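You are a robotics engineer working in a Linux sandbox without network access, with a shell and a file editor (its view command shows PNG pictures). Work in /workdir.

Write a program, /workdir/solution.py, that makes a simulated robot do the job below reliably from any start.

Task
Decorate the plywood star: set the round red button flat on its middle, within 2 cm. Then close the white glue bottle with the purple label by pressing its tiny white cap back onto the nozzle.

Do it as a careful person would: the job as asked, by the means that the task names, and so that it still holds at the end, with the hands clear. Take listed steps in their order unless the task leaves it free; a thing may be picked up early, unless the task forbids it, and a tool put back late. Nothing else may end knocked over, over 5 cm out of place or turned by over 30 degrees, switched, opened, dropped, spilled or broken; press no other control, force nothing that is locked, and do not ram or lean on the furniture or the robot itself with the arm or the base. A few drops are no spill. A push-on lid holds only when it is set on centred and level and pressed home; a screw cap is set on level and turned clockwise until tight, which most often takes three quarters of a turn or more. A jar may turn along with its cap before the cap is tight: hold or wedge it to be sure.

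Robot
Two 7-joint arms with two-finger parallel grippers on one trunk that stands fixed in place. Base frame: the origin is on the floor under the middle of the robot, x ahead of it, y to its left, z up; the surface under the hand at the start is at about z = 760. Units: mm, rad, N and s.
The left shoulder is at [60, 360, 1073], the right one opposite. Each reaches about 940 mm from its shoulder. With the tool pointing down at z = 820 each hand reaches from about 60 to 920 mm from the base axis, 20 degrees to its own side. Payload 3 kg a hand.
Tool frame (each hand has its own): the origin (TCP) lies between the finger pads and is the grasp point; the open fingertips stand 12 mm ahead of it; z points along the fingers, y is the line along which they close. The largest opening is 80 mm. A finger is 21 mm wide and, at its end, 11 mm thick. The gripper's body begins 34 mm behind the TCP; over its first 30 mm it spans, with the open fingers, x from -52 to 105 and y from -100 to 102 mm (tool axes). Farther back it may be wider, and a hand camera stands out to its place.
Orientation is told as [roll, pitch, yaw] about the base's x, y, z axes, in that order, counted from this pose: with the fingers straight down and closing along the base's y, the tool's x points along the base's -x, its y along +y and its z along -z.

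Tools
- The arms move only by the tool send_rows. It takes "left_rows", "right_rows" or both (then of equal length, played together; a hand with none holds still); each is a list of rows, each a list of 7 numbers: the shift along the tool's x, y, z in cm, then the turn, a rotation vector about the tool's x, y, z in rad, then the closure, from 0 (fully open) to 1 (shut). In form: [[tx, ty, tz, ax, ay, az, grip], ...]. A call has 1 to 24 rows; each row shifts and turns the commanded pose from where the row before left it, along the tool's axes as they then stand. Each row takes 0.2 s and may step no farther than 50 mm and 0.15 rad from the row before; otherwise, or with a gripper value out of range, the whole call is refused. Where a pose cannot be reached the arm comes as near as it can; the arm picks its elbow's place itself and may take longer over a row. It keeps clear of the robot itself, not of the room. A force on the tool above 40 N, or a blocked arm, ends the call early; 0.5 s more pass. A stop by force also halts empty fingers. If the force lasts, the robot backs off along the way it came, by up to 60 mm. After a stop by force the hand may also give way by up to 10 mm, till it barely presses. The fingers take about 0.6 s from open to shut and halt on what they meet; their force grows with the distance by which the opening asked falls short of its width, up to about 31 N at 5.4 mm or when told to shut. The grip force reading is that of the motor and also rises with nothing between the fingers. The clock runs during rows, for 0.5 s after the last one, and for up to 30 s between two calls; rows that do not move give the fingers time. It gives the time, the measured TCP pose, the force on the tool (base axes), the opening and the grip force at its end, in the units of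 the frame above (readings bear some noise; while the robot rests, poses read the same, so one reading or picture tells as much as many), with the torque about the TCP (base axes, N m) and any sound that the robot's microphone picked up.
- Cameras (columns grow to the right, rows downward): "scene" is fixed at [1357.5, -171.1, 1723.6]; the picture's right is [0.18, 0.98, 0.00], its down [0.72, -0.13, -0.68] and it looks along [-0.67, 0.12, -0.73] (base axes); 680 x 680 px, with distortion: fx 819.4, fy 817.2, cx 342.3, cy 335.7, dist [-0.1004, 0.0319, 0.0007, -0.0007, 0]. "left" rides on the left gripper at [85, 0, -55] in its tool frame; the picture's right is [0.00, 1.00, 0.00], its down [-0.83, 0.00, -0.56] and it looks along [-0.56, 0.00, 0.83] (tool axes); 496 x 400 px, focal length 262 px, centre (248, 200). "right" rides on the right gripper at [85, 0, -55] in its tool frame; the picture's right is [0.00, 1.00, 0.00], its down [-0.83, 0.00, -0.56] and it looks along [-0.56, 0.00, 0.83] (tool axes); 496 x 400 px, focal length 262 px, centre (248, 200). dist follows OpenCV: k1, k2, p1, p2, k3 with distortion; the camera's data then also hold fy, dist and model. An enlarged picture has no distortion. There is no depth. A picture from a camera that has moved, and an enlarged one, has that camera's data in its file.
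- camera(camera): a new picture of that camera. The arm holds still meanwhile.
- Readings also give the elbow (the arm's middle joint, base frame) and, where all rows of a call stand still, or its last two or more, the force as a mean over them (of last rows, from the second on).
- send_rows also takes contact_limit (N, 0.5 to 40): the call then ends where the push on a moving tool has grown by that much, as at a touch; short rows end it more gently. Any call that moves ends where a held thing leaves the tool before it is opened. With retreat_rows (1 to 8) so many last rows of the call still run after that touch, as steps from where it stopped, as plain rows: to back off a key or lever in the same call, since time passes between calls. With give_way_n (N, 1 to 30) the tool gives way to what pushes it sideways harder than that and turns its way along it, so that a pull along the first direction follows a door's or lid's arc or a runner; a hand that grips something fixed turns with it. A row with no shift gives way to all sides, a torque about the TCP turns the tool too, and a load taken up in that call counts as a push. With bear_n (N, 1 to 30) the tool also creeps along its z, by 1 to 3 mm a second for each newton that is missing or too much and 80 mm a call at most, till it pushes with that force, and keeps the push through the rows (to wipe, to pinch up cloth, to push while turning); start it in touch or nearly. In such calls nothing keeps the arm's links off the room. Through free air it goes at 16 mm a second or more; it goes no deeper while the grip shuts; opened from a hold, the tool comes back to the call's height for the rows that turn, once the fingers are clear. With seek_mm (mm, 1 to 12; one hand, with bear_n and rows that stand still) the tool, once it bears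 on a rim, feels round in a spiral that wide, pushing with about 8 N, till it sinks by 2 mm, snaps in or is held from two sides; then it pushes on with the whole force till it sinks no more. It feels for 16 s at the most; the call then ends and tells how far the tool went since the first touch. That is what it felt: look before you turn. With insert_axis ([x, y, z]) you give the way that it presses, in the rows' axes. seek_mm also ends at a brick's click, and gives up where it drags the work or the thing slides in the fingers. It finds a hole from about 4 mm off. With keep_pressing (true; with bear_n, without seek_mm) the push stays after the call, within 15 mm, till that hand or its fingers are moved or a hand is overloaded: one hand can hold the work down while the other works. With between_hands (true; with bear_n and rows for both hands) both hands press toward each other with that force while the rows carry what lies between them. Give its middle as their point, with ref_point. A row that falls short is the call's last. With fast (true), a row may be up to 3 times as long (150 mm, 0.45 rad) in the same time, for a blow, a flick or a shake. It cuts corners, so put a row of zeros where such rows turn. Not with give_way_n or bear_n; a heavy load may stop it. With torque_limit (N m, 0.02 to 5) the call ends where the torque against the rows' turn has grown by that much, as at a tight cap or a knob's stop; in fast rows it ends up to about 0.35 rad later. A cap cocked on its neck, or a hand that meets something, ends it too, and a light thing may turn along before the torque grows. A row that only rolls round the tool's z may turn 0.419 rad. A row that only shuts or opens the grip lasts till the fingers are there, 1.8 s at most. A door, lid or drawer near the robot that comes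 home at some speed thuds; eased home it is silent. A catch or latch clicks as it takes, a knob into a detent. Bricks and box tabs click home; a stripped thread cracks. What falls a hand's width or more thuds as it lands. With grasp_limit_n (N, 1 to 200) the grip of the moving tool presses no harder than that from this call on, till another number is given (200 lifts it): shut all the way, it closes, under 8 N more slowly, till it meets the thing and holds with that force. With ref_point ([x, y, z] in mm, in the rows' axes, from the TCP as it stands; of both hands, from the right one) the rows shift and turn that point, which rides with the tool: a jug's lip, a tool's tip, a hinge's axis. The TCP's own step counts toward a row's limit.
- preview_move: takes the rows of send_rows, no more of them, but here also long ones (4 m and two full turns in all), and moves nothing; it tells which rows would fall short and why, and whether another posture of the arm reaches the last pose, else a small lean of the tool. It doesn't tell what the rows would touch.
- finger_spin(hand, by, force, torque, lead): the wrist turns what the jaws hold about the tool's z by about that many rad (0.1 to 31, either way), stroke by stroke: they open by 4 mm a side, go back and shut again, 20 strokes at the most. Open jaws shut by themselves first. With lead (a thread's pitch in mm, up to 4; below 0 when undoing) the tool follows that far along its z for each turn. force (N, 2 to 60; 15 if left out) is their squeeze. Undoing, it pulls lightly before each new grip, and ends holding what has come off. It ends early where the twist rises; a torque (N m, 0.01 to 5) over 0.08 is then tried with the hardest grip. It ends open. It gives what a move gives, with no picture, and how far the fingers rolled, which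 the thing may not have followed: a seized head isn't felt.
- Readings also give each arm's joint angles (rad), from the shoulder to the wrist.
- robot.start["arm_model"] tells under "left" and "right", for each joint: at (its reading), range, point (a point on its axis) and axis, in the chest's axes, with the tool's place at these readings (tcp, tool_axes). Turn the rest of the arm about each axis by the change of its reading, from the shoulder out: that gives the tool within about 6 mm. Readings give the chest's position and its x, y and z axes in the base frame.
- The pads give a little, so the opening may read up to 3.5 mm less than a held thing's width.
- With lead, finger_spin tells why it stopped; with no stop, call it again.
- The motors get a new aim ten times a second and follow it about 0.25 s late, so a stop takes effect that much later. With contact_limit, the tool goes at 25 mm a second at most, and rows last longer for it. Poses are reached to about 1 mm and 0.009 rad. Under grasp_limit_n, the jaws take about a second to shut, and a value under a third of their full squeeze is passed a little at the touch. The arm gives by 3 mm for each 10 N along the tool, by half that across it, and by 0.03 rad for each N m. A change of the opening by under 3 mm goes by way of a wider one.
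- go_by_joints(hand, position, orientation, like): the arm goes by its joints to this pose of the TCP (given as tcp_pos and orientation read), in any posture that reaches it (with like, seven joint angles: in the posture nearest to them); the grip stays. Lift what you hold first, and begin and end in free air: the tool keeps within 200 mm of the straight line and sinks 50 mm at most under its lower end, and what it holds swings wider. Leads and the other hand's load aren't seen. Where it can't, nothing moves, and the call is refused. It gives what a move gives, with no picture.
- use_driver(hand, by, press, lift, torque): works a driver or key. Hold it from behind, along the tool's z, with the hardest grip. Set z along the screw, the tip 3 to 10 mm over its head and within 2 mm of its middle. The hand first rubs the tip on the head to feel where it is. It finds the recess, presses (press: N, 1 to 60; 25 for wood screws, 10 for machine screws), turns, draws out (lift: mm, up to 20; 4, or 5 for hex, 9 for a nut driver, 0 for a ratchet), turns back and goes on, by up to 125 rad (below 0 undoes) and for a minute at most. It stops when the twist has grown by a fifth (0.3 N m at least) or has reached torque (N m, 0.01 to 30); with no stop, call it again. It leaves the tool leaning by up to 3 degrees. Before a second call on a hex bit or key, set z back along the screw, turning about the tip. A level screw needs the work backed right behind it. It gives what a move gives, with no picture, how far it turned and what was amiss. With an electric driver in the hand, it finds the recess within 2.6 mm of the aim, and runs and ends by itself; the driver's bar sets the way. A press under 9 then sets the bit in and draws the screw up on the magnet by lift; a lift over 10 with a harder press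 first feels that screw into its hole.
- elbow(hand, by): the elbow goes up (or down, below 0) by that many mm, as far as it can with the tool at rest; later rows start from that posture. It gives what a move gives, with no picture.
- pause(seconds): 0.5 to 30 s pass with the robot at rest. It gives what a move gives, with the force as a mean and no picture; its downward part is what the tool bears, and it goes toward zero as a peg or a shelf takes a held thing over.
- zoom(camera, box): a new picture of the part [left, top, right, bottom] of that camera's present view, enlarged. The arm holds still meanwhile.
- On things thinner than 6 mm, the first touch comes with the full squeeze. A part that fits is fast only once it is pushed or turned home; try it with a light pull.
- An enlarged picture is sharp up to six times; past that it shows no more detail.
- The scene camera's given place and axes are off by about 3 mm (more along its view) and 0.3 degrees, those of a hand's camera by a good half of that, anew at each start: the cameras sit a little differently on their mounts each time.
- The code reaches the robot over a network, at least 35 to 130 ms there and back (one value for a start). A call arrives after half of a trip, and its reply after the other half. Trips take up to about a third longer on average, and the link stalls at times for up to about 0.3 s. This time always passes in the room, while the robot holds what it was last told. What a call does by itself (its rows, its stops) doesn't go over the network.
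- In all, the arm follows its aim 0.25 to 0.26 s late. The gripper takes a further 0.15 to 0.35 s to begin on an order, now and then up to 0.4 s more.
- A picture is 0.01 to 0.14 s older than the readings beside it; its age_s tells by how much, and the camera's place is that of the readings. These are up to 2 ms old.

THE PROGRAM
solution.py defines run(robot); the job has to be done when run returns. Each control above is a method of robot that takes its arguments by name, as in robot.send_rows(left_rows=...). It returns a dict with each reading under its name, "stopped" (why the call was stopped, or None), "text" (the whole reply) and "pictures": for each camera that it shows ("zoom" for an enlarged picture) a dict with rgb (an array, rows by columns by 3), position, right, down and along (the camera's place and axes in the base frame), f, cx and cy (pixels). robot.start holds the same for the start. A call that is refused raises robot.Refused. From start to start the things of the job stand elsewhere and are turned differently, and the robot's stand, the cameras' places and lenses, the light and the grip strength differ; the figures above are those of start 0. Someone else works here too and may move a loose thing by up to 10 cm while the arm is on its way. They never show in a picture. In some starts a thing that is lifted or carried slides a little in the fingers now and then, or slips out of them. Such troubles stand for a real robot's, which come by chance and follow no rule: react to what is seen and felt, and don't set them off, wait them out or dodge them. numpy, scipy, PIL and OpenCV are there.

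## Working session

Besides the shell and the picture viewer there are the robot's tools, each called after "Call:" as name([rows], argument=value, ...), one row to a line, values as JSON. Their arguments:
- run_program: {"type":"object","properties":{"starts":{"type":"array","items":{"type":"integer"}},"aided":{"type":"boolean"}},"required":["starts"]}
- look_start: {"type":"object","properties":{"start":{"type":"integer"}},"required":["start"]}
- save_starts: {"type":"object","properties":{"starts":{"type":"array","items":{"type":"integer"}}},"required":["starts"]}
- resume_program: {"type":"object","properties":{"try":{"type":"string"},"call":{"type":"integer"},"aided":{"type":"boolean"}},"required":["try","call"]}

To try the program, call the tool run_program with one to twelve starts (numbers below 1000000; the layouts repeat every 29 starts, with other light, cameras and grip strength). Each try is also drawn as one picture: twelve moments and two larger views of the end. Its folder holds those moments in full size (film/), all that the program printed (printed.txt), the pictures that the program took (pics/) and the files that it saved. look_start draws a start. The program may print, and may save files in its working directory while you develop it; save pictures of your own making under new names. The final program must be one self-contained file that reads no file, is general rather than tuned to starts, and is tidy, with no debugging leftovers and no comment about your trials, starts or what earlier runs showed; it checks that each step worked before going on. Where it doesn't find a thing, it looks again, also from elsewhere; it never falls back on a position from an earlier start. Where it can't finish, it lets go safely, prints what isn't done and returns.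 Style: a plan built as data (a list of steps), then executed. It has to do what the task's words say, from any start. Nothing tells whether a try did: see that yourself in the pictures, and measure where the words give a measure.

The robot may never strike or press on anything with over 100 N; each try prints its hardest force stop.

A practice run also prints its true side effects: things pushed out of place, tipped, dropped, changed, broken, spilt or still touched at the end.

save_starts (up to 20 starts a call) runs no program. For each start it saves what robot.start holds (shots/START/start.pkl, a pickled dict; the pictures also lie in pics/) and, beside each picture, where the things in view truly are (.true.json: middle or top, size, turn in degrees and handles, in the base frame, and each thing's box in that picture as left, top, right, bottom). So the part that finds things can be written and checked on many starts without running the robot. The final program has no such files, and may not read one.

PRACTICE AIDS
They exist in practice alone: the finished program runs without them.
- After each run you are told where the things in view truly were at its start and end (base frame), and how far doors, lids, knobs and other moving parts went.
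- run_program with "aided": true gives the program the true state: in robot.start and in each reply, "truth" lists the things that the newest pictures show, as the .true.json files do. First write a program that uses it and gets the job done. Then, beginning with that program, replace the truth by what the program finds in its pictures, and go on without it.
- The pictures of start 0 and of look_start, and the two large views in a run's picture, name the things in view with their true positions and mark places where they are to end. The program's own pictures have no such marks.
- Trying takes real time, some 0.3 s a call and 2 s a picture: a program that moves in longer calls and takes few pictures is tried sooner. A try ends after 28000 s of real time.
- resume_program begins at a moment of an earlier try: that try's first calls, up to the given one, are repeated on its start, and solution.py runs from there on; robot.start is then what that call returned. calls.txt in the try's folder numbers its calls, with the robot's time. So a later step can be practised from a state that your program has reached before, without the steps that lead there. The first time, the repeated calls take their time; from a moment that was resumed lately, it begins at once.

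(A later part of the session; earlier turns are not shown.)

Call:
run_program(starts=[4,16,21,24], aided=true)

```text
start 4: the program ran to its end; ended at 264 s after 170 calls; force stops 0; side effects: none; picture: runs/024_start4/film.png
truly, at the start (base frame, mm): button middle [653.0, -143.0, 762.0], turned -36.0 degrees; plywood star middle [679.0, -33.0, 763.0], turned 90.0 degrees; glue bottle middle [719.0, 129.0, 823.0], turned 60.0 degrees; elf right lower leg middle [561.0, 254.0, 763.0], turned to 0.0 degrees (shut 0.0, open 45.0); cutting mat middle [550.0, 250.0, 761.0], turned -90.0 degrees; elf right thigh middle [616.0, 279.0, 763.0], turned to 0.0 degrees (shut 0.0, open 40.0); elf left thigh middle [595.0, 351.0, 763.0], turned to -0.0 degrees (shut 0.0, open -40.0); elf left lower leg middle [530.0, 349.0, 763.0], turned to -0.0 degrees (shut 0.0, open -45.0); elf right forearm middle [698.0, 242.0, 763.0], turned to 0.0 degrees (shut 0.0, open 80.0); white card middle [559.0, 106.0, 762.0]; pick-up tool middle [562.0, 91.0, 768.0], turned -20.0 degrees; stud pot lid middle [572.0, -189.0, 764.0], turned -90.0 degrees; elf right upper arm middle [731.0, 287.0, 763.0], turned to 0.0 degrees (shut 0.0, open 60.0); postal scale tare button middle [751.0, -255.0, 779.0], slid to -0.0 (shut 0.0, open 2.0); gift tag middle [675.0, -285.0, 761.0], turned -94.0 degrees; gift tag middle [570.0, -285.0, 761.0], turned -84.0 degrees
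truly, at the end (base frame, mm): button middle [682.0, -33.0, 767.0], turned -38.0 degrees; plywood star middle [679.0, -33.0, 763.0], turned 90.0 degrees; glue bottle middle [718.0, 128.0, 823.0], turned 61.0 degrees; embossing folder middle [584.0, -430.0, 822.0], turned to -0.0 degrees (shut 0.0, open 100.0); press bed middle [595.0, -430.0, 816.0], slid to 0.0 (shut 0.0, open 172.0); eraser middle [360.0, -540.0, 766.0], turned -20.0 degrees; pencil middle [295.0, -430.0, 764.0], turned -82.0 degrees; elf left lower leg middle [530.0, 349.0, 763.0], turned to -0.0 degrees (shut 0.0, open -45.0); press crank middle [680.0, -453.0, 848.0], turned to 0.0 degrees (shut 0.0, open 1080.0); elf left thigh middle [595.0, 351.0, 763.0], turned to -0.0 degrees (shut 0.0, open -40.0); embossing press middle [680.0, -430.0, 818.0], turned -90.0 degrees; elf left forearm middle [654.0, 436.0, 763.0], turned to -0.0 degrees (shut 0.0, open -80.0); gift tag middle [570.0, -285.0, 761.0], turned -84.0 degrees; cutting mat middle [550.0, 250.0, 761.0], turned -90.0 degrees; elf right lower leg middle [561.0, 254.0, 763.0], turned to 0.0 degrees (shut 0.0, open 45.0); elf right thigh middle [616.0, 279.0, 763.0], turned to 0.0 degrees (shut 0.0, open 40.0)
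truly, parts that move: elf right lower leg turns from 0 (shut) to 45 (open) degrees: 0 at the start, 0 to 0 on the way, 0 at the end; elf right thigh turns from 0 (shut) to 40 (open) degrees: 0 at the start, 0 to 0 on the way, 0 at the end; elf left thigh turns from 0 (shut) to -40 (open) degrees: -0 at the start, -0 to -0 on the way, -0 at the end; elf left lower leg turns from 0 (shut) to -45 (open) degrees: -0 at the start, -0 to -0 on the way, -0 at the end; elf right forearm turns from 0 (shut) to 80 (open) degrees: 0 at the start, 0 to 0 on the way, 0 at the end; elf right upper arm turns from 0 (shut) to 60 (open) degrees: 0 at the start, 0 to 0 on the way, 0 at the end; postal scale tare button slides from 0 (shut) to 2 (open) mm: -0 at the start, -0 to -0 on the way, -0 at the end; press crank turns from 0 (shut) to 1080 (open) degrees: 0 at the start, 0 to 0 on the way, 0 at the end
Could not pick up the button: the fingers missed the button.
The button lies on the star.
The glue bottle is closed.

start 16: the program ran to its end; ended at 234 s after 146 calls; force stops 0; side effects: none; picture: runs/024_start16/film.png
truly, at the start (base frame, mm): button middle [647.0, -221.0, 762.0], turned 144.0 degrees; plywood star middle [757.0, -83.0, 763.0], turned -32.0 degrees; glue bottle middle [719.0, 79.0, 823.0], turned 60.0 degrees; elf left thigh middle [595.0, 301.0, 763.0], turned to -0.0 degrees (shut 0.0, open -40.0); elf right thigh middle [616.0, 229.0, 763.0], turned to 0.0 degrees (shut 0.0, open 40.0); elf left lower leg middle [530.0, 299.0, 763.0], turned to -0.0 degrees (shut 0.0, open -45.0); elf right lower leg middle [561.0, 204.0, 763.0], turned to 0.0 degrees (shut 0.0, open 45.0); cutting mat middle [550.0, 200.0, 761.0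], turned -90.0 degrees; elf left forearm middle [654.0, 386.0, 763.0], turned to -0.0 degrees (shut 0.0, open -80.0); elf left upper arm middle [704.0, 359.0, 763.0], turned to 0.0 degrees (shut 0.0, open -60.0); elf right forearm middle [698.0, 192.0, 763.0], turned to 0.0 degrees (shut 0.0, open 80.0); elf right upper arm middle [731.0, 237.0, 763.0], turned to 0.0 degrees (shut 0.0, open 60.0); paper elf middle [752.0, 308.0, 764.0], turned -90.0 degrees; stud pot middle [522.0, -184.0, 769.0], turned -90.0 degrees; stud pot lid middle [572.0, -239.0, 764.0], turned -90.0 degrees; gift tag middle [570.0, -335.0, 761.0], turned -84.0 degrees
truly, at the end (base frame, mm): button middle [755.0, -84.0, 767.0], turned 154.0 degrees; plywood star middle [757.0, -83.0, 763.0], turned -32.0 degrees; glue bottle middle [717.0, 75.0, 823.0], turned 61.0 degrees; embossing folder middle [584.0, -480.0, 822.0], turned to -0.0 degrees (shut 0.0, open 100.0); press bed middle [595.0, -480.0, 816.0], slid to 0.0 (shut 0.0, open 172.0); ball stylus middle [426.0, 508.0, 767.0], turned -128.0 degrees; pencil middle [295.0, -480.0, 764.0], turned -82.0 degrees; press crank middle [680.0, -504.0, 848.0], turned to 0.0 degrees (shut 0.0, open 1080.0); eraser middle [360.0, -590.0, 766.0], turned -20.0 degrees; gift tag middle [570.0, -335.0, 761.0], turned -84.0 degrees; elf left lower leg middle [530.0, 299.0, 763.0], turned to -0.0 degrees (shut 0.0, open -45.0); rhinestone middle [538.0, 594.0, 764.0], turned -10.0 degrees; rhinestone middle [539.0, 618.0, 764.0], turned -50.0 degrees; gem tray middle [520.0, 630.0, 764.0], turned -86.0 degrees; embossing press middle [680.0, -480.0, 818.0], turned -90.0 degrees; elf left thigh middle [595.0, 301.0, 763.0], turned to -0.0 degrees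 (shut 0.0, open -40.0)
truly, parts that move: elf left thigh turns from 0 (shut) to -40 (open) degrees: -0 at the start, -0 to -0 on the way, -0 at the end; elf right thigh turns from 0 (shut) to 40 (open) degrees: 0 at the start, 0 to 0 on the way, 0 at the end; elf left lower leg turns from 0 (shut) to -45 (open) degrees: -0 at the start, -0 to -0 on the way, -0 at the end; elf right lower leg turns from 0 (shut) to 45 (open) degrees: 0 at the start, 0 to 0 on the way, 0 at the end; elf left forearm turns from 0 (shut) to -80 (open) degrees: -0 at the start, -0 to -0 on the way, -0 at the end; elf left upper arm turns from 0 (shut) to -60 (open) degrees: 0 at the start, 0 to 0 on the way, 0 at the end; elf right forearm turns from 0 (shut) to 80 (open) degrees: 0 at the start, 0 to 0 on the way, 0 at the end; elf right upper arm turns from 0 (shut) to 60 (open) degrees: 0 at the start, 0 to 0 on the way, 0 at the end
The button lies on the star.
The glue bottle is closed.

start 21: the program ran to its end; ended at 631 s after 366 calls; force stops 0; side effects: none; picture: runs/024_start21/film.png
truly, at the start (base frame, mm): button middle [679.0, -130.0, 762.0], turned -137.0 degrees; plywood star middle [749.0, 20.0, 763.0], turned -32.0 degrees; glue bottle middle [719.0, 129.0, 823.0], turned 60.0 degrees; elf right lower leg middle [561.0, 254.0, 763.0], turned to 0.0 degrees (shut 0.0, open 45.0); cutting mat middle [550.0, 250.0, 761.0], turned -90.0 degrees; elf left lower leg middle [530.0, 349.0, 763.0], turned to -0.0 degrees (shut 0.0, open -45.0); elf right thigh middle [616.0, 279.0, 763.0], turned to 0.0 degrees (shut 0.0, open 40.0); elf left thigh middle [595.0, 351.0, 763.0], turned to -0.0 degrees (shut 0.0, open -40.0); white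 card middle [559.0, 106.0, 762.0]; pick-up tool middle [562.0, 90.0, 768.0], turned -20.0 degrees; elf right forearm middle [698.0, 242.0, 763.0], turned to 0.0 degrees (shut 0.0, open 80.0); stud pot lid middle [572.0, -189.0, 764.0], turned -90.0 degrees; stud pot middle [522.0, -134.0, 769.0], turned -90.0 degrees; pick-up tool cap middle [544.0, 40.0, 768.0], turned -20.0 degrees; gift tag middle [570.0, -285.0, 761.0], turned -84.0 degrees; elf right upper arm middle [731.0, 287.0, 763.0], turned to 0.0 degrees (shut 0.0, open 60.0)
truly, at the end (base frame, mm): button middle [747.0, 19.0, 767.0], turned 150.0 degrees; plywood star middle [750.0, 21.0, 763.0], turned -32.0 degrees; glue bottle middle [721.0, 132.0, 823.0], turned 61.0 degrees; embossing folder middle [584.0, -430.0, 822.0], turned to -0.0 degrees (shut 0.0, open 100.0); press bed middle [595.0, -430.0, 816.0], slid to 0.0 (shut 0.0, open 172.0); eraser middle [360.0, -540.0, 766.0], turned -20.0 degrees; ball stylus middle [426.0, 558.0, 767.0], turned -128.0 degrees; pencil middle [295.0, -430.0, 764.0], turned -82.0 degrees; press crank middle [680.0, -454.0, 848.0], turned to 0.0 degrees (shut 0.0, open 1080.0); elf left lower leg middle [530.0, 349.0, 763.0], turned to -0.0 degrees (shut 0.0, open -45.0); elf left thigh middle [595.0, 351.0, 763.0], turned to -0.0 degrees (shut 0.0, open -40.0); embossing press middle [680.0, -430.0, 818.0], turned -90.0 degrees; gift tag middle [570.0, -285.0, 761.0], turned -84.0 degrees; elf left forearm middle [654.0, 436.0, 763.0], turned to -0.0 degrees (shut 0.0, open -80.0); cutting mat middle [550.0, 250.0, 761.0], turned -90.0 degrees; elf right lower leg middle [561.0, 254.0, 763.0], turned to 0.0 degrees (shut 0.0, open 45.0)
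truly, parts that move: elf right lower leg turns from 0 (shut) to 45 (open) degrees: 0 at the start, 0 to 0 on the way, 0 at the end; elf left lower leg turns from 0 (shut) to -45 (open) degrees: -0 at the start, -0 to -0 on the way, -0 at the end; elf right thigh turns from 0 (shut) to 40 (open) degrees: 0 at the start, 0 to 0 on the way, 0 at the end; elf left thigh turns from 0 (shut) to -40 (open) degrees: -0 at the start, -0 to -0 on the way, -0 at the end; elf right forearm turns from 0 (shut) to 80 (open) degrees: 0 at the start, 0 to 0 on the way, 0 at the end; elf right upper arm turns from 0 (shut) to 60 (open) degrees: 0 at the start, 0 to 0 on the way, 0 at the end; elf left forearm turns from 0 (shut) to -80 (open) degrees: -0 at the start, -0 to -0 on the way, -0 at the end; embossing folder turns from 0 (shut) to 100 (open) degrees: -0 at the start, -0 to -0 on the way, -0 at the end
Could not set the button on the star: stopped in row 16 (right hand): the held thing left the tool; the commanded pose is now the measured one.
Could not press the cap on: the nozzle is not under the cap.
Could not lay down a badly held cap: stopped in row 4 (left hand): the held thing left the tool; the commanded pose is now the measured one.
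Could not make room beside the cap: the hand cannot get at the cap.
Could not make room beside the cap: the hand cannot get at the cap.
Could not make room beside the cap: the hand cannot get at the cap.
Could not make room beside the cap: the hand cannot get at the cap.
Could not make room beside the cap: the hand cannot get at the cap.
Could not make room beside the cap: the hand cannot get at the cap.
Giving up on the step: make room beside the cap.
The button lies on the star.
Not done: the glue bottle is not closed.

start 24: the program ran to its end; ended at 303 s after 189 calls; force stops 0; side effects: none; picture: runs/024_start24/film.png
truly, at the start (base frame, mm): button middle [508.0, -232.0, 762.0], turned -42.0 degrees; plywood star middle [703.0, -38.0, 763.0], turned 99.0 degrees; glue bottle middle [719.0, 129.0, 823.0], turned 60.0 degrees; stud pot middle [522.0, -134.0, 769.0], turned -90.0 degrees; stud pot lid middle [572.0, -189.0, 764.0], turned -90.0 degrees; gift tag middle [570.0, -285.0, 761.0], turned -84.0 degrees; embossing folder middle [584.0, -430.0, 822.0], turned to -0.0 degrees (shut 0.0, open 100.0); elf right lower leg middle [561.0, 254.0, 763.0], turned to 0.0 degrees (shut 0.0, open 45.0); cutting mat middle [550.0, 250.0, 761.0], turned -90.0 degrees; press bed middle [595.0, -430.0, 816.0], slid to 0.0 (shut 0.0, open 172.0); elf right thigh middle [616.0, 279.0, 763.0], turned to 0.0 degrees (shut 0.0, open 40.0); elf left lower leg middle [530.0, 349.0, 763.0], turned to -0.0 degrees (shut 0.0, open -45.0); tweezers leaf middle [558.0, -23.0, 767.0], turned to -0.0 degrees (shut 0.0, open 5.0); gift tag middle [675.0, -285.0, 761.0], turned -94.0 degrees; elf left thigh middle [595.0, 351.0, 763.0], turned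 to -0.0 degrees (shut 0.0, open -40.0); tweezers middle [558.0, -14.0, 767.0], turned -35.0 degrees
truly, at the end (base frame, mm): button middle [709.0, -40.0, 767.0], turned -55.0 degrees; plywood star middle [703.0, -38.0, 763.0], turned 99.0 degrees; glue bottle middle [714.0, 127.0, 823.0], turned 65.0 degrees; embossing folder middle [584.0, -430.0, 822.0], turned to -0.0 degrees (shut 0.0, open 100.0); press bed middle [595.0, -430.0, 816.0], slid to 0.0 (shut 0.0, open 172.0); eraser middle [360.0, -540.0, 766.0], turned -20.0 degrees; ball stylus middle [426.0, 558.0, 767.0], turned -128.0 degrees; pencil middle [295.0, -430.0, 764.0], turned -82.0 degrees; press crank middle [680.0, -454.0, 848.0], turned to 0.0 degrees (shut 0.0, open 1080.0); elf left lower leg middle [530.0, 349.0, 763.0], turned to -0.0 degrees (shut 0.0, open -45.0); elf left thigh middle [595.0, 351.0, 763.0], turned to -0.0 degrees (shut 0.0, open -40.0); embossing press middle [680.0, -430.0, 818.0], turned -90.0 degrees; gift tag middle [570.0, -285.0, 761.0], turned -84.0 degrees; elf left forearm middle [654.0, 436.0, 763.0], turned to -0.0 degrees (shut 0.0, open -80.0); cutting mat middle [550.0, 250.0, 761.0], turned -90.0 degrees; elf right lower leg middle [561.0, 254.0, 763.0], turned to 0.0 degrees (shut 0.0, open 45.0)
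truly, parts that move: embossing folder turns from 0 (shut) to 100 (open) degrees: -0 at the start, -0 to -0 on the way, -0 at the end; elf right lower leg turns from 0 (shut) to 45 (open) degrees: 0 at the start, 0 to 0 on the way, 0 at the end; press bed slides from 0 (shut) to 172 (open) mm: 0 at the start, 0 to 0 on the way, 0 at the end; elf right thigh turns from 0 (shut) to 40 (open) degrees: 0 at the start, 0 to 0 on the way, 0 at the end; elf left lower leg turns from 0 (shut) to -45 (open) degrees: -0 at the start, -0 to -0 on the way, -0 at the end; tweezers leaf turns from 0 (shut) to 5 (open) degrees: -0 at the start, -0 to -0 on the way, -0 at the end; elf left thigh turns from 0 (shut) to -40 (open) degrees: -0 at the start, -0 to -0 on the way, -0 at the end; press crank turns from 0 (shut) to 1080 (open) degrees: 0 at the start, 0 to 0 on the way, 0 at the end
Could not set the button on the star: stopped in row 6 (right hand): the held thing left the tool; the commanded pose is now the measured one.
The button lies on the star.
The glue bottle is closed.
```

```bash
cd /workdir && ls && ls dev runs | head -100 && wc -l dev/*.py && cat dev/job.py
```

```text
dev
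pics
runs
shots
solution.py
start0
dev:
bare.py
base.py
bottle_exp.py
build.sh
capdata.py
data.py
debug.py
drop.py
evalbottle.py
evalcap.py
evalnozzle.py
find.py
gather.py
gather2.py
head.py
job.py
kin.py
lib.py
looks.py
motion.py
motion_old.py
nopush.py
notes.sh
p.sh
prev.py
prof.py
resume.py
sheet.py
stress.py
view.py

runs:
003_start0
004_start0
005_start0
006_start0
007_start0
008_start1
008_start2
008_start3
009_start1
010_start4
010_start5
011_start0
011_start10
011_start18
011_start25
011_start27
011_start6
011_start8
011_start9
012_start4
012_start9
013_start11
013_start12
013_start13
013_start14
014_start4
015_start15
015_start16
015_start17
015_start7
016_start16
016_start4
017_start16
017_start4
018_start19
018_start20
019_start16
019_start19
019_start21
019_start22
019_start23
019_start4
020_start21
021_start24
021_start26
021_start28
022_start0
023_start0
024_start16
024_start21
024_start24
024_start4
     8 dev/bare.py
    68 dev/base.py
    30 dev/bottle_exp.py
    16 dev/capdata.py
    16 dev/data.py
    67 dev/debug.py
    25 dev/drop.py
    26 dev/evalbottle.py
    17 dev/evalcap.py
    12 dev/evalnozzle.py
   225 dev/find.py
    85 dev/gather.py
    59 dev/gather2.py
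    47 dev/head.py
   765 dev/job.py
    35 dev/kin.py
    19 dev/lib.py
    18 dev/looks.py
   221 dev/motion.py
    94 dev/motion_old.py
     8 dev/nopush.py
    27 dev/prev.py
    19 dev/prof.py
    19 dev/resume.py
    10 dev/sheet.py
    28 dev/stress.py
   216 dev/view.py
  2180 total


# ---------------------------------------------------------------- the job

SAFE_Z, LOW_Z, LOOK_Z, SCAN_Z = 930.0, 805.0, 1000.0, 1085.0
LOOKOUTS = ((560, 130), (700, 130), (400, 130), (560, 420), (700, 420))
BUTTON_HOLD = Hold("button", opening=36.0, least=17.0, most=25.0, gap=0.3)
COLLAR_HOLD = Hold("bottle", opening=48.0, least=17.0, most=24.0)
CAP_HOLD = Hold("cap", opening=22.0, least=6.0, most=9.6, gap=0.8)
ANY_CAP_HOLD = Hold("cap", opening=22.0, least=6.0, most=12.5, gap=0.8)
BOTTLE_AXIS = np.array([(45, 17.2), (72, 17.2), (85, 13.0), (99, 10.6), (124, 4.5)])
BOTTLE_FOOT = np.array([radius * heading(a) for radius in (7, 14, 20, 25) for a in range(0, 360, 15)])
COLLAR_GRIP = 100.0
SIDE_TURN = ((30.0, 0.0), (65.0, -20.0), (105.0, -90.0))
SIDE_YAW, TURN_Z, WATCH_LEAN = SIDE_TURN[-1][0], 950.0, 30.0
TIPPING_LEANS = (15.0, -38.0)


def bottle_gap(foot, tcp, axes):
    return (hand_gaps(foot + BOTTLE_AXIS[:, :1] * UP, tcp, axes) - BOTTLE_AXIS[:, 1]).min()


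def capping_place(foot):
    """The TCP of the sideways hand that holds the cap a little above the nozzle."""
    return foot + (BOTTLE_HEIGHT + 23) * UP + 7 * heading(SIDE_YAW)


def watching_place(foot):
    """The TCP of the other hand when its camera looks at the nozzle from the opposite side."""
    sight = tool_frame(SIDE_YAW, WATCH_LEAN) @ (200 * SIGHT_IN_TOOL + CAMERA_IN_TOOL)
    return foot + (BOTTLE_HEIGHT + 8) * UP - sight


def count_near(places, point, distance):
    return sum(spread(place, point) < distance for place in places)


@dataclass
class Grasp:
    tcp: np.ndarray
    yaw: float
    lean: float
    for_capping: bool = False

    @property
    def stance(self):
        return *self.tcp[:2], self.yaw, self.lean


@dataclass
class Snag:
    """A pinch that failed, and the height at which the fingertips came to rest."""
    place: np.ndarray
    yaw: float
    level: float


class Job:
    """The right hand sets the button; the left one handles bottle and cap while the right camera watches."""

    def __init__(self, robot):
        self.left, self.right = Arm(robot, "left", 1), Arm(robot, "right", -1)
        self.scene = Camera(robot, "scene")
        self.tall = np.empty((0, 3))
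        self.scanned, self.snags, self.blanks, self.decoys, self.way_back = [], [], [], [], []
        self.star = self.button = self.bottle = self.cap = self.cap_last_at = self.grasp = self.ground = None
        self.star_found = self.button_set = self.cap_at_nozzle = self.capped = False
        for camera in (self.left.camera, self.right.camera, self.scene):
            for name, finder in (("star", find_star), ("button", find_button), ("bottle", find_bottle)):
                match = finder(camera.first)
                if match:
                    setattr(self, name, match.place)

    # ------------------------------------------------------------ getting about

    def room(self, tcp, yaw, lean, with_bottle=True):
        """The hand's least distance from anything tall."""
        axes = tool_frame(yaw, lean)
        gap = hand_gaps(self.tall, tcp, axes).min(initial=100.0)
        return min(gap, bottle_gap(self.bottle, tcp, axes)) if with_bottle and self.bottle is not None else gap

    def passable(self, start, end, z):
        """Whether the hand has room between two stances; it may begin or end in a tight spot."""
        rooms = np.array([self.room(at_height(pose, z), *pose[2:]) for pose in np.linspace(start, end, 24)])
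        ramp = np.arange(24) - 1.0
        return (rooms > np.minimum(rooms[0] + ramp, rooms[-1] + ramp[::-1]).clip(4, 25)).all()

    def rise(self, arm, z):
        """Straight up to at least this height; a hand that lies sideways is then turned upright."""
        z = max(z, TURN_Z) if arm.sideways else z
        if arm.aim[2] < z - 4:
            arm.move(arm.within_reach(at_height(arm.aim, z), arm.yaw, arm.lean), step=20)
        if arm.sideways:
            self.retire(self.right)
            for yaw, lean in reversed(SIDE_TURN[:-1]):
                arm.move(arm.aim, yaw, lean)

    def retire(self, arm):
        if np.linalg.norm(arm.aim - arm.rest) > 15:
            self.rise(arm, SAFE_Z)
            arm.move(arm.rest, 0, 0)

    def cross(self, arm, goal, yaw, lean, lowest):
        """Up, across at a height that clears everything, and gently down."""
        height = max(lowest, goal[2])
        while height < LOOK_Z and not self.passable(arm.stance, (*goal[:2], yaw, lean), height):
            height += 25
        self.rise(arm, height)
        arm.move(arm.within_reach(at_height(goal, height), yaw, lean), yaw, lean)
        if height > goal[2] + 1 and arm.move(goal, step=5, touch=6):
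            self.tall = np.vstack([self.tall, arm.position + 34 * UP])
            raise Setback("something is in the hand's way")

    def travel(self, arm, goal, yaw, lean, lowest=SAFE_Z):
        """Go to a pose with the other arm out of the way. Far out, the hand is turned while it is upright."""
        self.retire(self.left if arm is self.right else self.right)
        if arm.sideways:
            self.rise(arm, TURN_Z)
        path = np.linspace(arm.stance, (*goal[:2], yaw, lean), 12)
        if not all(arm.reaches(at_height(pose, goal[2]), *pose[2:], spare=-5) for pose in path[1:-1]):
            for pose in (path[0], path[-1]):
                self.cross(arm, arm.within_reach(at_height(pose, SAFE_Z), 0, 0, spare=20), pose[2], 0, lowest)
        self.cross(arm, goal, yaw, lean, lowest)

    def look_down(self, arm, point, z, yaw=None):
        """Hold the hand over the point, or as near to that as the arm reaches."""
        yaw = arm.bearing(point) if yaw is None else yaw
        self.travel(arm, arm.within_reach(at_height(point, z), yaw, 0, spare=5), yaw, 0)
        if arm.closure == 1.0 and not arm.holds:
            arm.open(80)

    def clear_hands(self):
        self.retire(self.right)
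        self.retire(self.left)

    # ------------------------------------------------------------ looking

    def sights(self, arm, near):
        if near is not None:
            self.look_down(arm, near - 40 * heading(arm.bearing(near)), LOOK_Z)
            yield arm.camera.picture()
        for looker in (arm, self.left if arm is self.right else self.right):
            self.clear_hands()
            yield self.scene.picture()
            for ahead, aside in LOOKOUTS:
                self.look_down(looker, np.array([ahead, aside * looker.side, 0.0]), SCAN_Z, 0.0)
                yield looker.camera.picture()

    def seek(self, finder, thing, arm, near):
        """Look for a thing where it was last, then from one place after another."""
        for view in self.sights(arm, near):
            match = finder(view)
            if match:
                return match.place
        raise Setback(f"the {thing} is nowhere to be seen")

    def scan(self, arm, point):
        """Learn from three pictures what stands tall around the point."""
        yaw = arm.bearing(point)
        distance = np.clip(spread(point, arm.shoulder) - 55, 330, 700)
        lean = np.clip((spread(point, arm.shoulder) - 55 - distance) / 8, 0, 15)
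        views = []
        for back, aside in ((50, 0), (0, -35), (0, 35)):
            tcp = arm.shoulder + (distance - back) * heading(yaw) + aside * heading(yaw + 90)
            self.travel(arm, at_height(tcp, SCAN_Z), yaw, lean)
            views.append(arm.camera.picture())
        self.tall = np.vstack([self.tall, tall_points(views)])
        self.scanned.append(point)
        bottle = find_bottle(views[-1])
        if bottle or self.bottle is not None:
            self.note_bottle(bottle.place if bottle else self.bottle)
        return views

    def scan_once(self, arm, point, within=70):
        if not count_near(self.scanned, point, within):
            self.scan(arm, point)

    # ------------------------------------------------------------ pinching small things

    def snags_at(self, place):
        return [snag for snag in self.snags if spread(snag.place, place) < 20]

    def level_at(self, place):
        """The table's height, or that of a raised surface which the fingers have met twice at this place."""
        levels = sorted(snag.level for snag in self.snags_at(place) if snag.level > TABLE_Z + 4)
        return next((low for low, high in zip(levels, levels[1:]) if high - low < 2), TABLE_Z)

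    def choose_grasp(self, arm, place, yaws, leans, opening=0.0, ground=None, with_bottle=True):
        """The reachable pose with most room for the hand and least under the fingers; None if none has room."""
        tips = lattice([(FINGER_WIDTH / 2 + 4) * AHEAD, (FINGER_THICKNESS / 2 + 4) * LEFT], 1.5)
        tips = np.vstack([tips + side * (opening + FINGER_THICKNESS) / 2 * LEFT for side in (1, -1)])
        options = []
        for yaw in yaws:
            cost = abs(yaw - arm.yaw) / 600 + max(0, arm.twist(place, yaw) - 125) / 40
            cost += 3 * sum(abs((yaw - snag.yaw + 90) % 180 - 90) < 25 for snag in self.snags_at(place))
            if ground:
                cost += 12 * ground.clutter(place + Rotation.from_rotvec(yaw * UP, degrees=True).apply(tips)).mean()
            for lean in leans:
                tcp = pinch_pose(place, self.level_at(place), yaw, lean)
                room = self.room(tcp, yaw, lean, with_bottle)
                if room > 4 and arm.reaches(tcp, yaw, lean):
                    options.append((cost + abs(lean) / 15 + max(0, 35 - room) / 10, Grasp(tcp, yaw, lean)))
        return min(options, key=lambda option: option[0])[1] if options else None

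    def hover(self, arm, place, height):
        """Bring the hand so far above the chosen grasp. A pose that it cannot get to is remembered."""
        try:
            self.travel(arm, self.grasp.tcp + height * UP, self.grasp.yaw, self.grasp.lean)
        except Setback:
            self.snags.append(Snag(place, self.grasp.yaw, TABLE_Z))
            raise

    def pinch(self, arm, place, yaw, hold):
        """From just above: rest the fingertips on the table around the thing, close them and lift it."""
        level = self.level_at(place)
        tcp = pinch_pose(place, level, yaw, arm.lean)
        arm.move(at_height(tcp, arm.aim[2]), yaw)
        arm.settle(at_height(tcp, arm.position[2]))
        early = arm.feel_down(tcp[2])
        if early > 5:
            self.snags.append(Snag(place, yaw, level + early))
            raise Setback(f"a finger came down on something beside the {hold.thing}")
        arm.ease_off(hold.gap)
        arm.grip(12)
        if not arm.has(hold):
            self.snags.append(Snag(place, yaw, level))
            arm.open(arm.width + 14)
            raise Setback(f"the fingers missed the {hold.thing}")
        arm.move(arm.aim + 30 * UP, step=10)
        arm.expect(hold)

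    def set_down(self, arm, expected, hold):
        """Lower the held thing till it rests, let go of it and lift the hand off."""
        if arm.feel_down(expected) > 14:
            raise Setback(f"something is in the way of the {hold.thing}")
        arm.ease_off(hold.gap)
        arm.open(hold.opening)
        arm.move(arm.aim + 55 * UP, step=12)

    # ------------------------------------------------------------ the button

    def find_the_star(self):
        self.star = self.seek(find_star, "star", self.right, self.star)
        self.scan_once(self.right, self.star)
        self.star_found = True

    def find_the_button(self):
        self.button = self.seek(find_button, "button", self.right, self.button)
        self.scan_once(self.right, self.button)

    def see_button(self, half):
        view = self.right.camera.close_up(self.button, half)
        match = find_button(view, self.level_at(self.button))
        if not match or spread(match.place, self.button) > half / 2.5:
            raise Setback("the button is not where it was")
        self.button = match.place
        return view

    def pick_button(self):
        arm = self.right
        arm.open(BUTTON_HOLD.opening)
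        self.look_down(arm, self.button, SAFE_Z)
        ground = Ground([self.see_button(80)], self.button, 70)
        yaws = arm.yaws(self.button, 0, 10)
        self.grasp = self.choose_grasp(arm, self.button, yaws, (0, 12, -12, -22), BUTTON_HOLD.opening, ground)
        if not self.grasp:
            raise Setback("the hand cannot get at the button")
        self.hover(arm, self.button, 55)
        self.see_button(35)
        self.pinch(arm, self.button, self.grasp.yaw, BUTTON_HOLD)

    def set_button(self):
        arm = self.right
        spot = self.choose_grasp(arm, self.star, arm.yaws(self.star, 0, 10), (0, 6, -6, 12, -12, 18, -22, -32))
        if not spot:
            raise Setback("the hand cannot get at the star")
        self.travel(arm, spot.tcp + 55 * UP, spot.yaw, spot.lean, lowest=LOW_Z)
        arm.expect(BUTTON_HOLD)
        star = find_star(arm.camera.close_up(self.star, 70))
        if not star or spread(star.place, self.star) > 18:
            self.star_found = False
            raise Setback("the star is not where it was")
        self.star = self.button = star.place
        arm.move(at_height(self.star - 10 * arm.axes[:, 2], arm.aim[2]))
        self.set_down(arm, pinch_pose(self.star, self.star[2], spot.yaw, spot.lean)[2], BUTTON_HOLD)
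        self.check_button(arm)

    def check_button(self, arm):
        view = arm.camera.close_up(self.star, 70)
        button, star = find_button(view, TABLE_Z + STAR_HEIGHT), find_star(view)
        self.button_set = bool(button and star and spread(button.place, star.place) < 12)
< truncated lines 412-551 >
...self.bottle, 0) < 0:
                    cap.axis = -cap.axis
                if spread(cap.place, centre) > 100:
                    views += self.scan(self.left, cap.place)
                self.cap, self.ground = cap, Ground(views, (cap.place + self.bottle) / 2, 280)
                return
            self.blanks.append(guess)
        self.decoys.clear()
        raise Setback("the cap is nowhere to be seen")

    def capping_grasp(self, place, closed_end, most_twist=156):
        """The grasp across a lying cap that has its closed end towards the camera; the bottle may have to move."""
        yaws = self.left.yaws(place, azimuth(-closed_end), 360, most_twist)
        return self.choose_grasp(self.left, place, yaws, (0,), with_bottle=False)

    def choose_cap_grasp(self):
        """The grasp for capping; failing that, any hold good enough to move the cap."""
        arm, cap = self.left, self.cap
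        grasp = not cap.upright and len(self.snags_at(cap.place)) < 2 and self.capping_grasp(cap.place, cap.axis)
        if grasp:
            grasp.for_capping = True
            return grasp
        leans = TIPPING_LEANS if cap.upright else (0, 15, -15, -27, -38)
        for every in (15,) if cap.upright else (90, 15):
            yaws = arm.yaws(cap.place, azimuth(cap.axis), every)
            for with_bottle in (True, False):
                grasp = self.choose_grasp(arm, cap.place, yaws, leans, CAP_HOLD.opening, self.ground, with_bottle)
                if grasp:
                    return grasp
        raise Setback("the hand cannot get at the cap")

    def hover_over_cap(self):
        """Look at the cap from just above, in the chosen grasp; tells whether its open end faces the camera."""
        arm = self.left
        arm.open(CAP_HOLD.opening)
        self.hover(arm, self.cap.place, 36)
        view = arm.camera.close_up(self.cap.place, 22)
        cap = find_cap(view, self.cap.place, self.level_at(self.cap.place), like=self.cap)
        if not cap:
            self.decoys.append(self.cap.place)
            raise Setback("what looked like the cap does not look so from close by")
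        self.cap, self.cap_last_at = cap, cap.place
        return self.grasp.for_capping and shows_bore(view, cap)

    def pick_cap(self):
        if self.hover_over_cap():
            self.cap.axis = -self.cap.axis
            self.make_room()
            if self.hover_over_cap():
                self.snags.append(Snag(self.cap.place, self.grasp.yaw, TABLE_Z))
                raise Setback("both ends of the cap look open")
        yaw = self.grasp.yaw
        if not self.grasp.for_capping:
            self.pinch(self.left, self.cap.place, yaw, ANY_CAP_HOLD)
            raise Setback("the cap has to be laid down and taken again")
        self.pinch(self.left, self.cap.place, yaw + (azimuth(-self.cap.axis) - yaw + 180) % 360 - 180, CAP_HOLD)

    def bare_spots(self, centre, half, pitch):
        """Places around the centre, the nearest ones on bare dark ground first."""
        spots, table = level_grid(centre, half, pitch, TABLE_Z + 1).reshape(-1, 3), self.scene.first
        costs = spread(spots, centre) / 150 + 20 * self.ground.clutter(spots[:, None] + 1.2 * BOTTLE_FOOT).mean(axis=1)
        costs += table.read(table.rgb, spots)[0].min(axis=1) / table.brightest + 9 * (spread(spots, self.star) < 80)
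        return spots[np.argsort(costs)]

    def resting_poses(self):
        """Places and poses to lay the held cap on its side so that it can be taken well, whichever end is open."""
        arm, taken = self.left, self.grasp
        lean = sum(TIPPING_LEANS) - taken.lean if self.cap.upright else 0.0
        skew = 0.0 if self.cap.upright else azimuth(self.cap.axis) - taken.yaw
        for spot in self.bare_spots(taken.tcp, 192, 12.0):
            if arm.reaches(spot, 0, 0, spare=40) and not self.snags_at(spot):
                yaws = [yaw for yaw in arm.yaws(spot, taken.yaw, 15, 145)
                        if all(self.capping_grasp(spot, heading(yaw + skew + end), 140) for end in (0, 180))]
                pose = self.choose_grasp(arm, spot, yaws, (lean,))
                if pose:
                    yield spot, pose

    def lay_cap_down(self):
        arm, options = self.left, list(islice(self.resting_poses(), 40))
        if not options:
            raise Setback("there is no free place to lay the cap")
        low_ways = (option for option in options if self.passable(arm.stance, option[1].stance, LOW_Z))
        spot, pose = next(low_ways, options[0])
        self.cap_at_nozzle, self.cap_last_at = False, spot
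        self.snags.append(Snag(spot, pose.yaw, TABLE_Z))
        self.travel(arm, pose.tcp + 30 * UP, pose.yaw, pose.lean, lowest=LOW_Z)
        self.set_down(arm, pose.tcp[2], CAP_HOLD)
        self.snags.pop()

    # ------------------------------------------------------------ closing the bottle

    def watch_bottle(self):
        """Point the right camera at the nozzle, following the bottle if it has been moved."""
        if not self.left.sideways:
            self.retire(self.left)
        self.right.open(80)
        for _ in range(3):
            self.right.move(watching_place(self.bottle), SIDE_YAW, WATCH_LEAN)
            match = find_bottle(self.right.camera.picture())
            if not match or not self.suits_capping(match.place) and spread(match.place, self.bottle) > 15:
                break
            moved = spread(match.place, self.bottle)
            self.note_bottle(match.place)
            if moved < 15:
                return
        raise Setback("the bottle is not where it was")

    def turn_low(self, arm, yaw):
        """Turn the loaded hand close above the table, where a drop does least harm, if there is room nearby."""
        for spot in self.bare_spots(arm.aim, 100, 20.0):
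            there, turned = (*spot[:2], arm.yaw, 0), (*spot[:2], yaw, 0)
            if (arm.reaches(spot, 0, 0, spare=10) and self.passable(there, turned, LOW_Z)
                    and self.passable(arm.stance, there, LOW_Z)):
                arm.move(at_height(spot, LOW_Z), step=20)
                arm.move(at_height(spot, LOW_Z), yaw)
                return

    def carry_cap(self):
        """Turn the hand sideways, so that the cap's mouth points down, and bring it over the nozzle."""
        arm = self.left
        try:
            arm.grip(25)
            self.turn_low(arm, SIDE_TURN[0][0])
            self.rise(arm, TURN_Z)
            for yaw, lean in SIDE_TURN:
                arm.expect(CAP_HOLD)
                arm.move(at_height(self.bottle + 60 * heading(SIDE_YAW), TURN_Z), yaw, lean)
            arm.expect(CAP_HOLD)
            self.watch_bottle()
            self.cap_at_nozzle, arm.heard = True, ""
            arm.move(at_height(capping_place(self.bottle), TURN_Z))
            if arm.move(capping_place(self.bottle), step=5, touch=4):
                raise Setback("the hand came down on the bottle")
            arm.expect(CAP_HOLD)
        finally:
            self.cap_last_at = arm.position

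    def measure_cap(self, cameras):
        """The held cap and the bottle's foot, from pictures made to agree on where the nozzle is."""
        arm, views, foot = self.left, [], None
        arm.expect(CAP_HOLD)
        for camera in cameras:
            view = camera.close_up(self.bottle + (BOTTLE_HEIGHT + 7) * UP, 30 if camera.arm is self.right else 20)
            spans = [8 * heading(SIDE_YAW + 90), 8 * heading(SIDE_YAW)]
            nozzle = match_shape([view], NOZZLE, self.bottle, spans, 0.6)
            if nozzle.score < 0.25:
                raise Setback("the nozzle is not under the cap")
            foot = nozzle.place if foot is None else foot
            view.eye += foot - nozzle.place
            views.append(view)
        up, across, forward = arm.axes.T
        spans = [10 * up, 6 * across] + [11 * forward] * (len(views) > 1)
        cap = match_shape(views, CAP, arm.position + 5 * forward, spans, 1.0, up, across, 45)
        if cap.score < 0.3:
            raise Setback("the cap is not seen in the fingers")
        return cap, foot

    def aim_cap(self):
        """Make the cap upright and centre its mouth over the nozzle. Gives the TCP at which the two would meet."""
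        arm = self.left
        cap, foot = self.measure_cap([self.right.camera])
        across = heading(SIDE_YAW + 90)
        arm.settle(arm.position + across * ((foot - cap.place) @ across))
        for _ in range(5):
            cap, foot = self.measure_cap([self.left.camera, self.right.camera])
            tilt = math.degrees(math.asin(cap.axis @ heading(SIDE_YAW)))
            lean = float(np.clip(arm.lean + tilt, -96, -55))
            if abs(arm.lean + tilt - lean) > 14:
                raise Setback("the cap sits askew in the fingers")
            if abs(lean - arm.lean) > 7:
                arm.move(arm.aim + 3 * UP, lean=lean)
                continue
            miss = foot + BOTTLE_HEIGHT * UP - (cap.place - CAP_LENGTH / 2 * cap.axis)
            if spread(miss, 0) < 2.0:
                return arm.position + miss
            arm.settle(arm.position + miss + 16 * UP)
        raise Setback("the cap does not come to rest over the nozzle")

    @property
    def snapped(self):
        return "snap" in self.left.heard

    def push_down(self, home):
        """Press in short rows, harder each time, till the cap is heard to snap; then take the load off."""
        arm = self.left
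        for force in (10, 14, 18, 24):
            if not self.snapped:
                arm.move(at_height(arm.aim, home - 2 - 0.45 * force), step=0.5, touch=force)
        arm.ease_off(0.6)

    def press_cap(self):
        arm = self.left
        for _ in range(4):
            meeting = self.aim_cap()
            arm.settle(meeting + 2.5 * UP)
            if not arm.move(arm.aim - 7 * UP, step=0.6, touch=2):
                break
            arm.move(arm.aim + 16 * UP, step=4)
        else:
            raise Setback("the cap keeps landing on its rim")
        try:
            self.push_down(meeting[2] - (BOTTLE_HEIGHT + CAP_LENGTH / 2 - CAP_HOME))
        finally:
            arm.open(14)
            arm.open(30)
            arm.move(arm.aim + 45 * heading(SIDE_YAW), step=10)
            arm.move(at_height(arm.aim, TURN_Z))

    def press_from_above(self):
        """Press a cap that only sits on the nozzle with the tips of the shut fingers."""
        arm = self.left
        self.see_bottle(arm.bearing(self.bottle))
        home = self.bottle + (CAP_HOME + CAP_LENGTH / 2 + FINGER_LENGTH) * UP
        arm.grip(25)
        arm.settle(at_height(home, SAFE_Z))
        arm.heard = ""
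        arm.move(at_height(arm.aim, home[2] + 10), step=2, touch=3)
        self.push_down(home[2])

    def cap_height(self):
        self.watch_bottle()
        view = self.right.camera.close_up(self.bottle + 110 * UP, 30)
        return find_cap_on(view, self.bottle, leeway=0.2 if self.snapped else 0.0)

    def confirm_cap(self):
        """The cap must be seen low on the nozzle, and have snapped or withstood a firm press."""
        for presses in range(4):
            height = self.cap_height()
            if height is None:
                self.cap_at_nozzle = False
                raise Setback("the cap is not on the nozzle")
            if height < 1.5 and (self.snapped or presses > 1):
                self.capped = True
                return
            self.press_from_above()
        raise Setback("the cap does not go home")

    def look_over(self):
        self.look_down(self.left, self.star, SAFE_Z)
        self.star_found = False
        self.check_button(self.left)


# ---------------------------------------------------------------- the plan


@dataclass(frozen=True)
class Step:
    """After a setback the plan resumes at the step `back_to`; steps that are not `due` are passed over."""
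    name: str
    action: Callable
    due: Callable = lambda job: True
    back_to: str = ""
    tries: int = 4


def star_is_wanted(job):
    return not (job.button_set or job.star_found)


def button_is_wanted(job):
    return not (job.button_set or job.right.holds)


def holds_button(job):
    return job.right.holds


def cap_is_wanted(job):
    return not job.cap_at_nozzle


def holds_cap(job):
    return job.left.holds


def bottle_is_open(job):
    return not job.capped


BUTTON_ANEW, CAP_ANEW = "find the star", "lay down a badly held cap"
PLAN = [
    Step(BUTTON_ANEW, Job.find_the_star, star_is_wanted, BUTTON_ANEW),
    Step("find the button", Job.find_the_button, button_is_wanted, BUTTON_ANEW),
    Step("pick up the button", Job.pick_button, button_is_wanted, BUTTON_ANEW, tries=15),
    Step("set the button on the star", Job.set_button, holds_button, BUTTON_ANEW, tries=12),
    Step(CAP_ANEW, Job.lay_cap_down, holds_cap, CAP_ANEW, tries=8),
    Step("find the bottle", Job.find_the_bottle, back_to=CAP_ANEW),
    Step("find the cap", Job.find_the_cap, cap_is_wanted, CAP_ANEW),
    Step("make room beside the cap", Job.make_room, cap_is_wanted, CAP_ANEW, tries=6),
    Step("pick up the cap", Job.pick_cap, cap_is_wanted, CAP_ANEW, tries=20),
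    Step("bring the cap over the nozzle", Job.carry_cap, holds_cap, CAP_ANEW, tries=12),
    Step("press the cap on", Job.press_cap, holds_cap, CAP_ANEW, tries=10),
    Step("make sure that the cap is home", Job.confirm_cap, bottle_is_open, CAP_ANEW, tries=10),
    Step("put the bottle back", Job.return_bottle, back_to=CAP_ANEW),
    Step("look the work over", Job.look_over, back_to=BUTTON_ANEW),
    Step("take the hands clear", Job.clear_hands, back_to="take the hands clear"),
]
GIVING_UP = [
    Step("lay the button down", Job.return_button, holds_button),
    Step("lay the cap down", Job.lay_cap_down, holds_cap),
    Step("put the bottle back", Job.return_bottle),
    Step("take the hands clear", Job.clear_hands),
]


def attempt(step, job, robot):
    try:
        if step.due(job):
            step.action(job)
        return True
    except (Setback, robot.Refused) as trouble:
        print(f"Could not {step.name}: {trouble}.")
        job.left.take_stock()
        job.right.take_stock()
        return False


def run(robot):
    job, setbacks, index = Job(robot), Counter(), 0
    names = [step.name for step in PLAN]
    while index < len(PLAN):
        step = PLAN[index]
        if attempt(step, job, robot):
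            index += 1
            continue
        setbacks[step.name] += 1
        if setbacks[step.name] == step.tries:
            print(f"Giving up on the step: {step.name}.")
            for last_step in GIVING_UP:
                attempt(last_step, job, robot)
            break
        index = names.index(step.back_to)
    print("The button lies on the star." if job.button_set else "Not done: the button is not set on the star.")
    print("The glue bottle is closed." if job.capped else "Not done: the glue bottle is not closed.")
```

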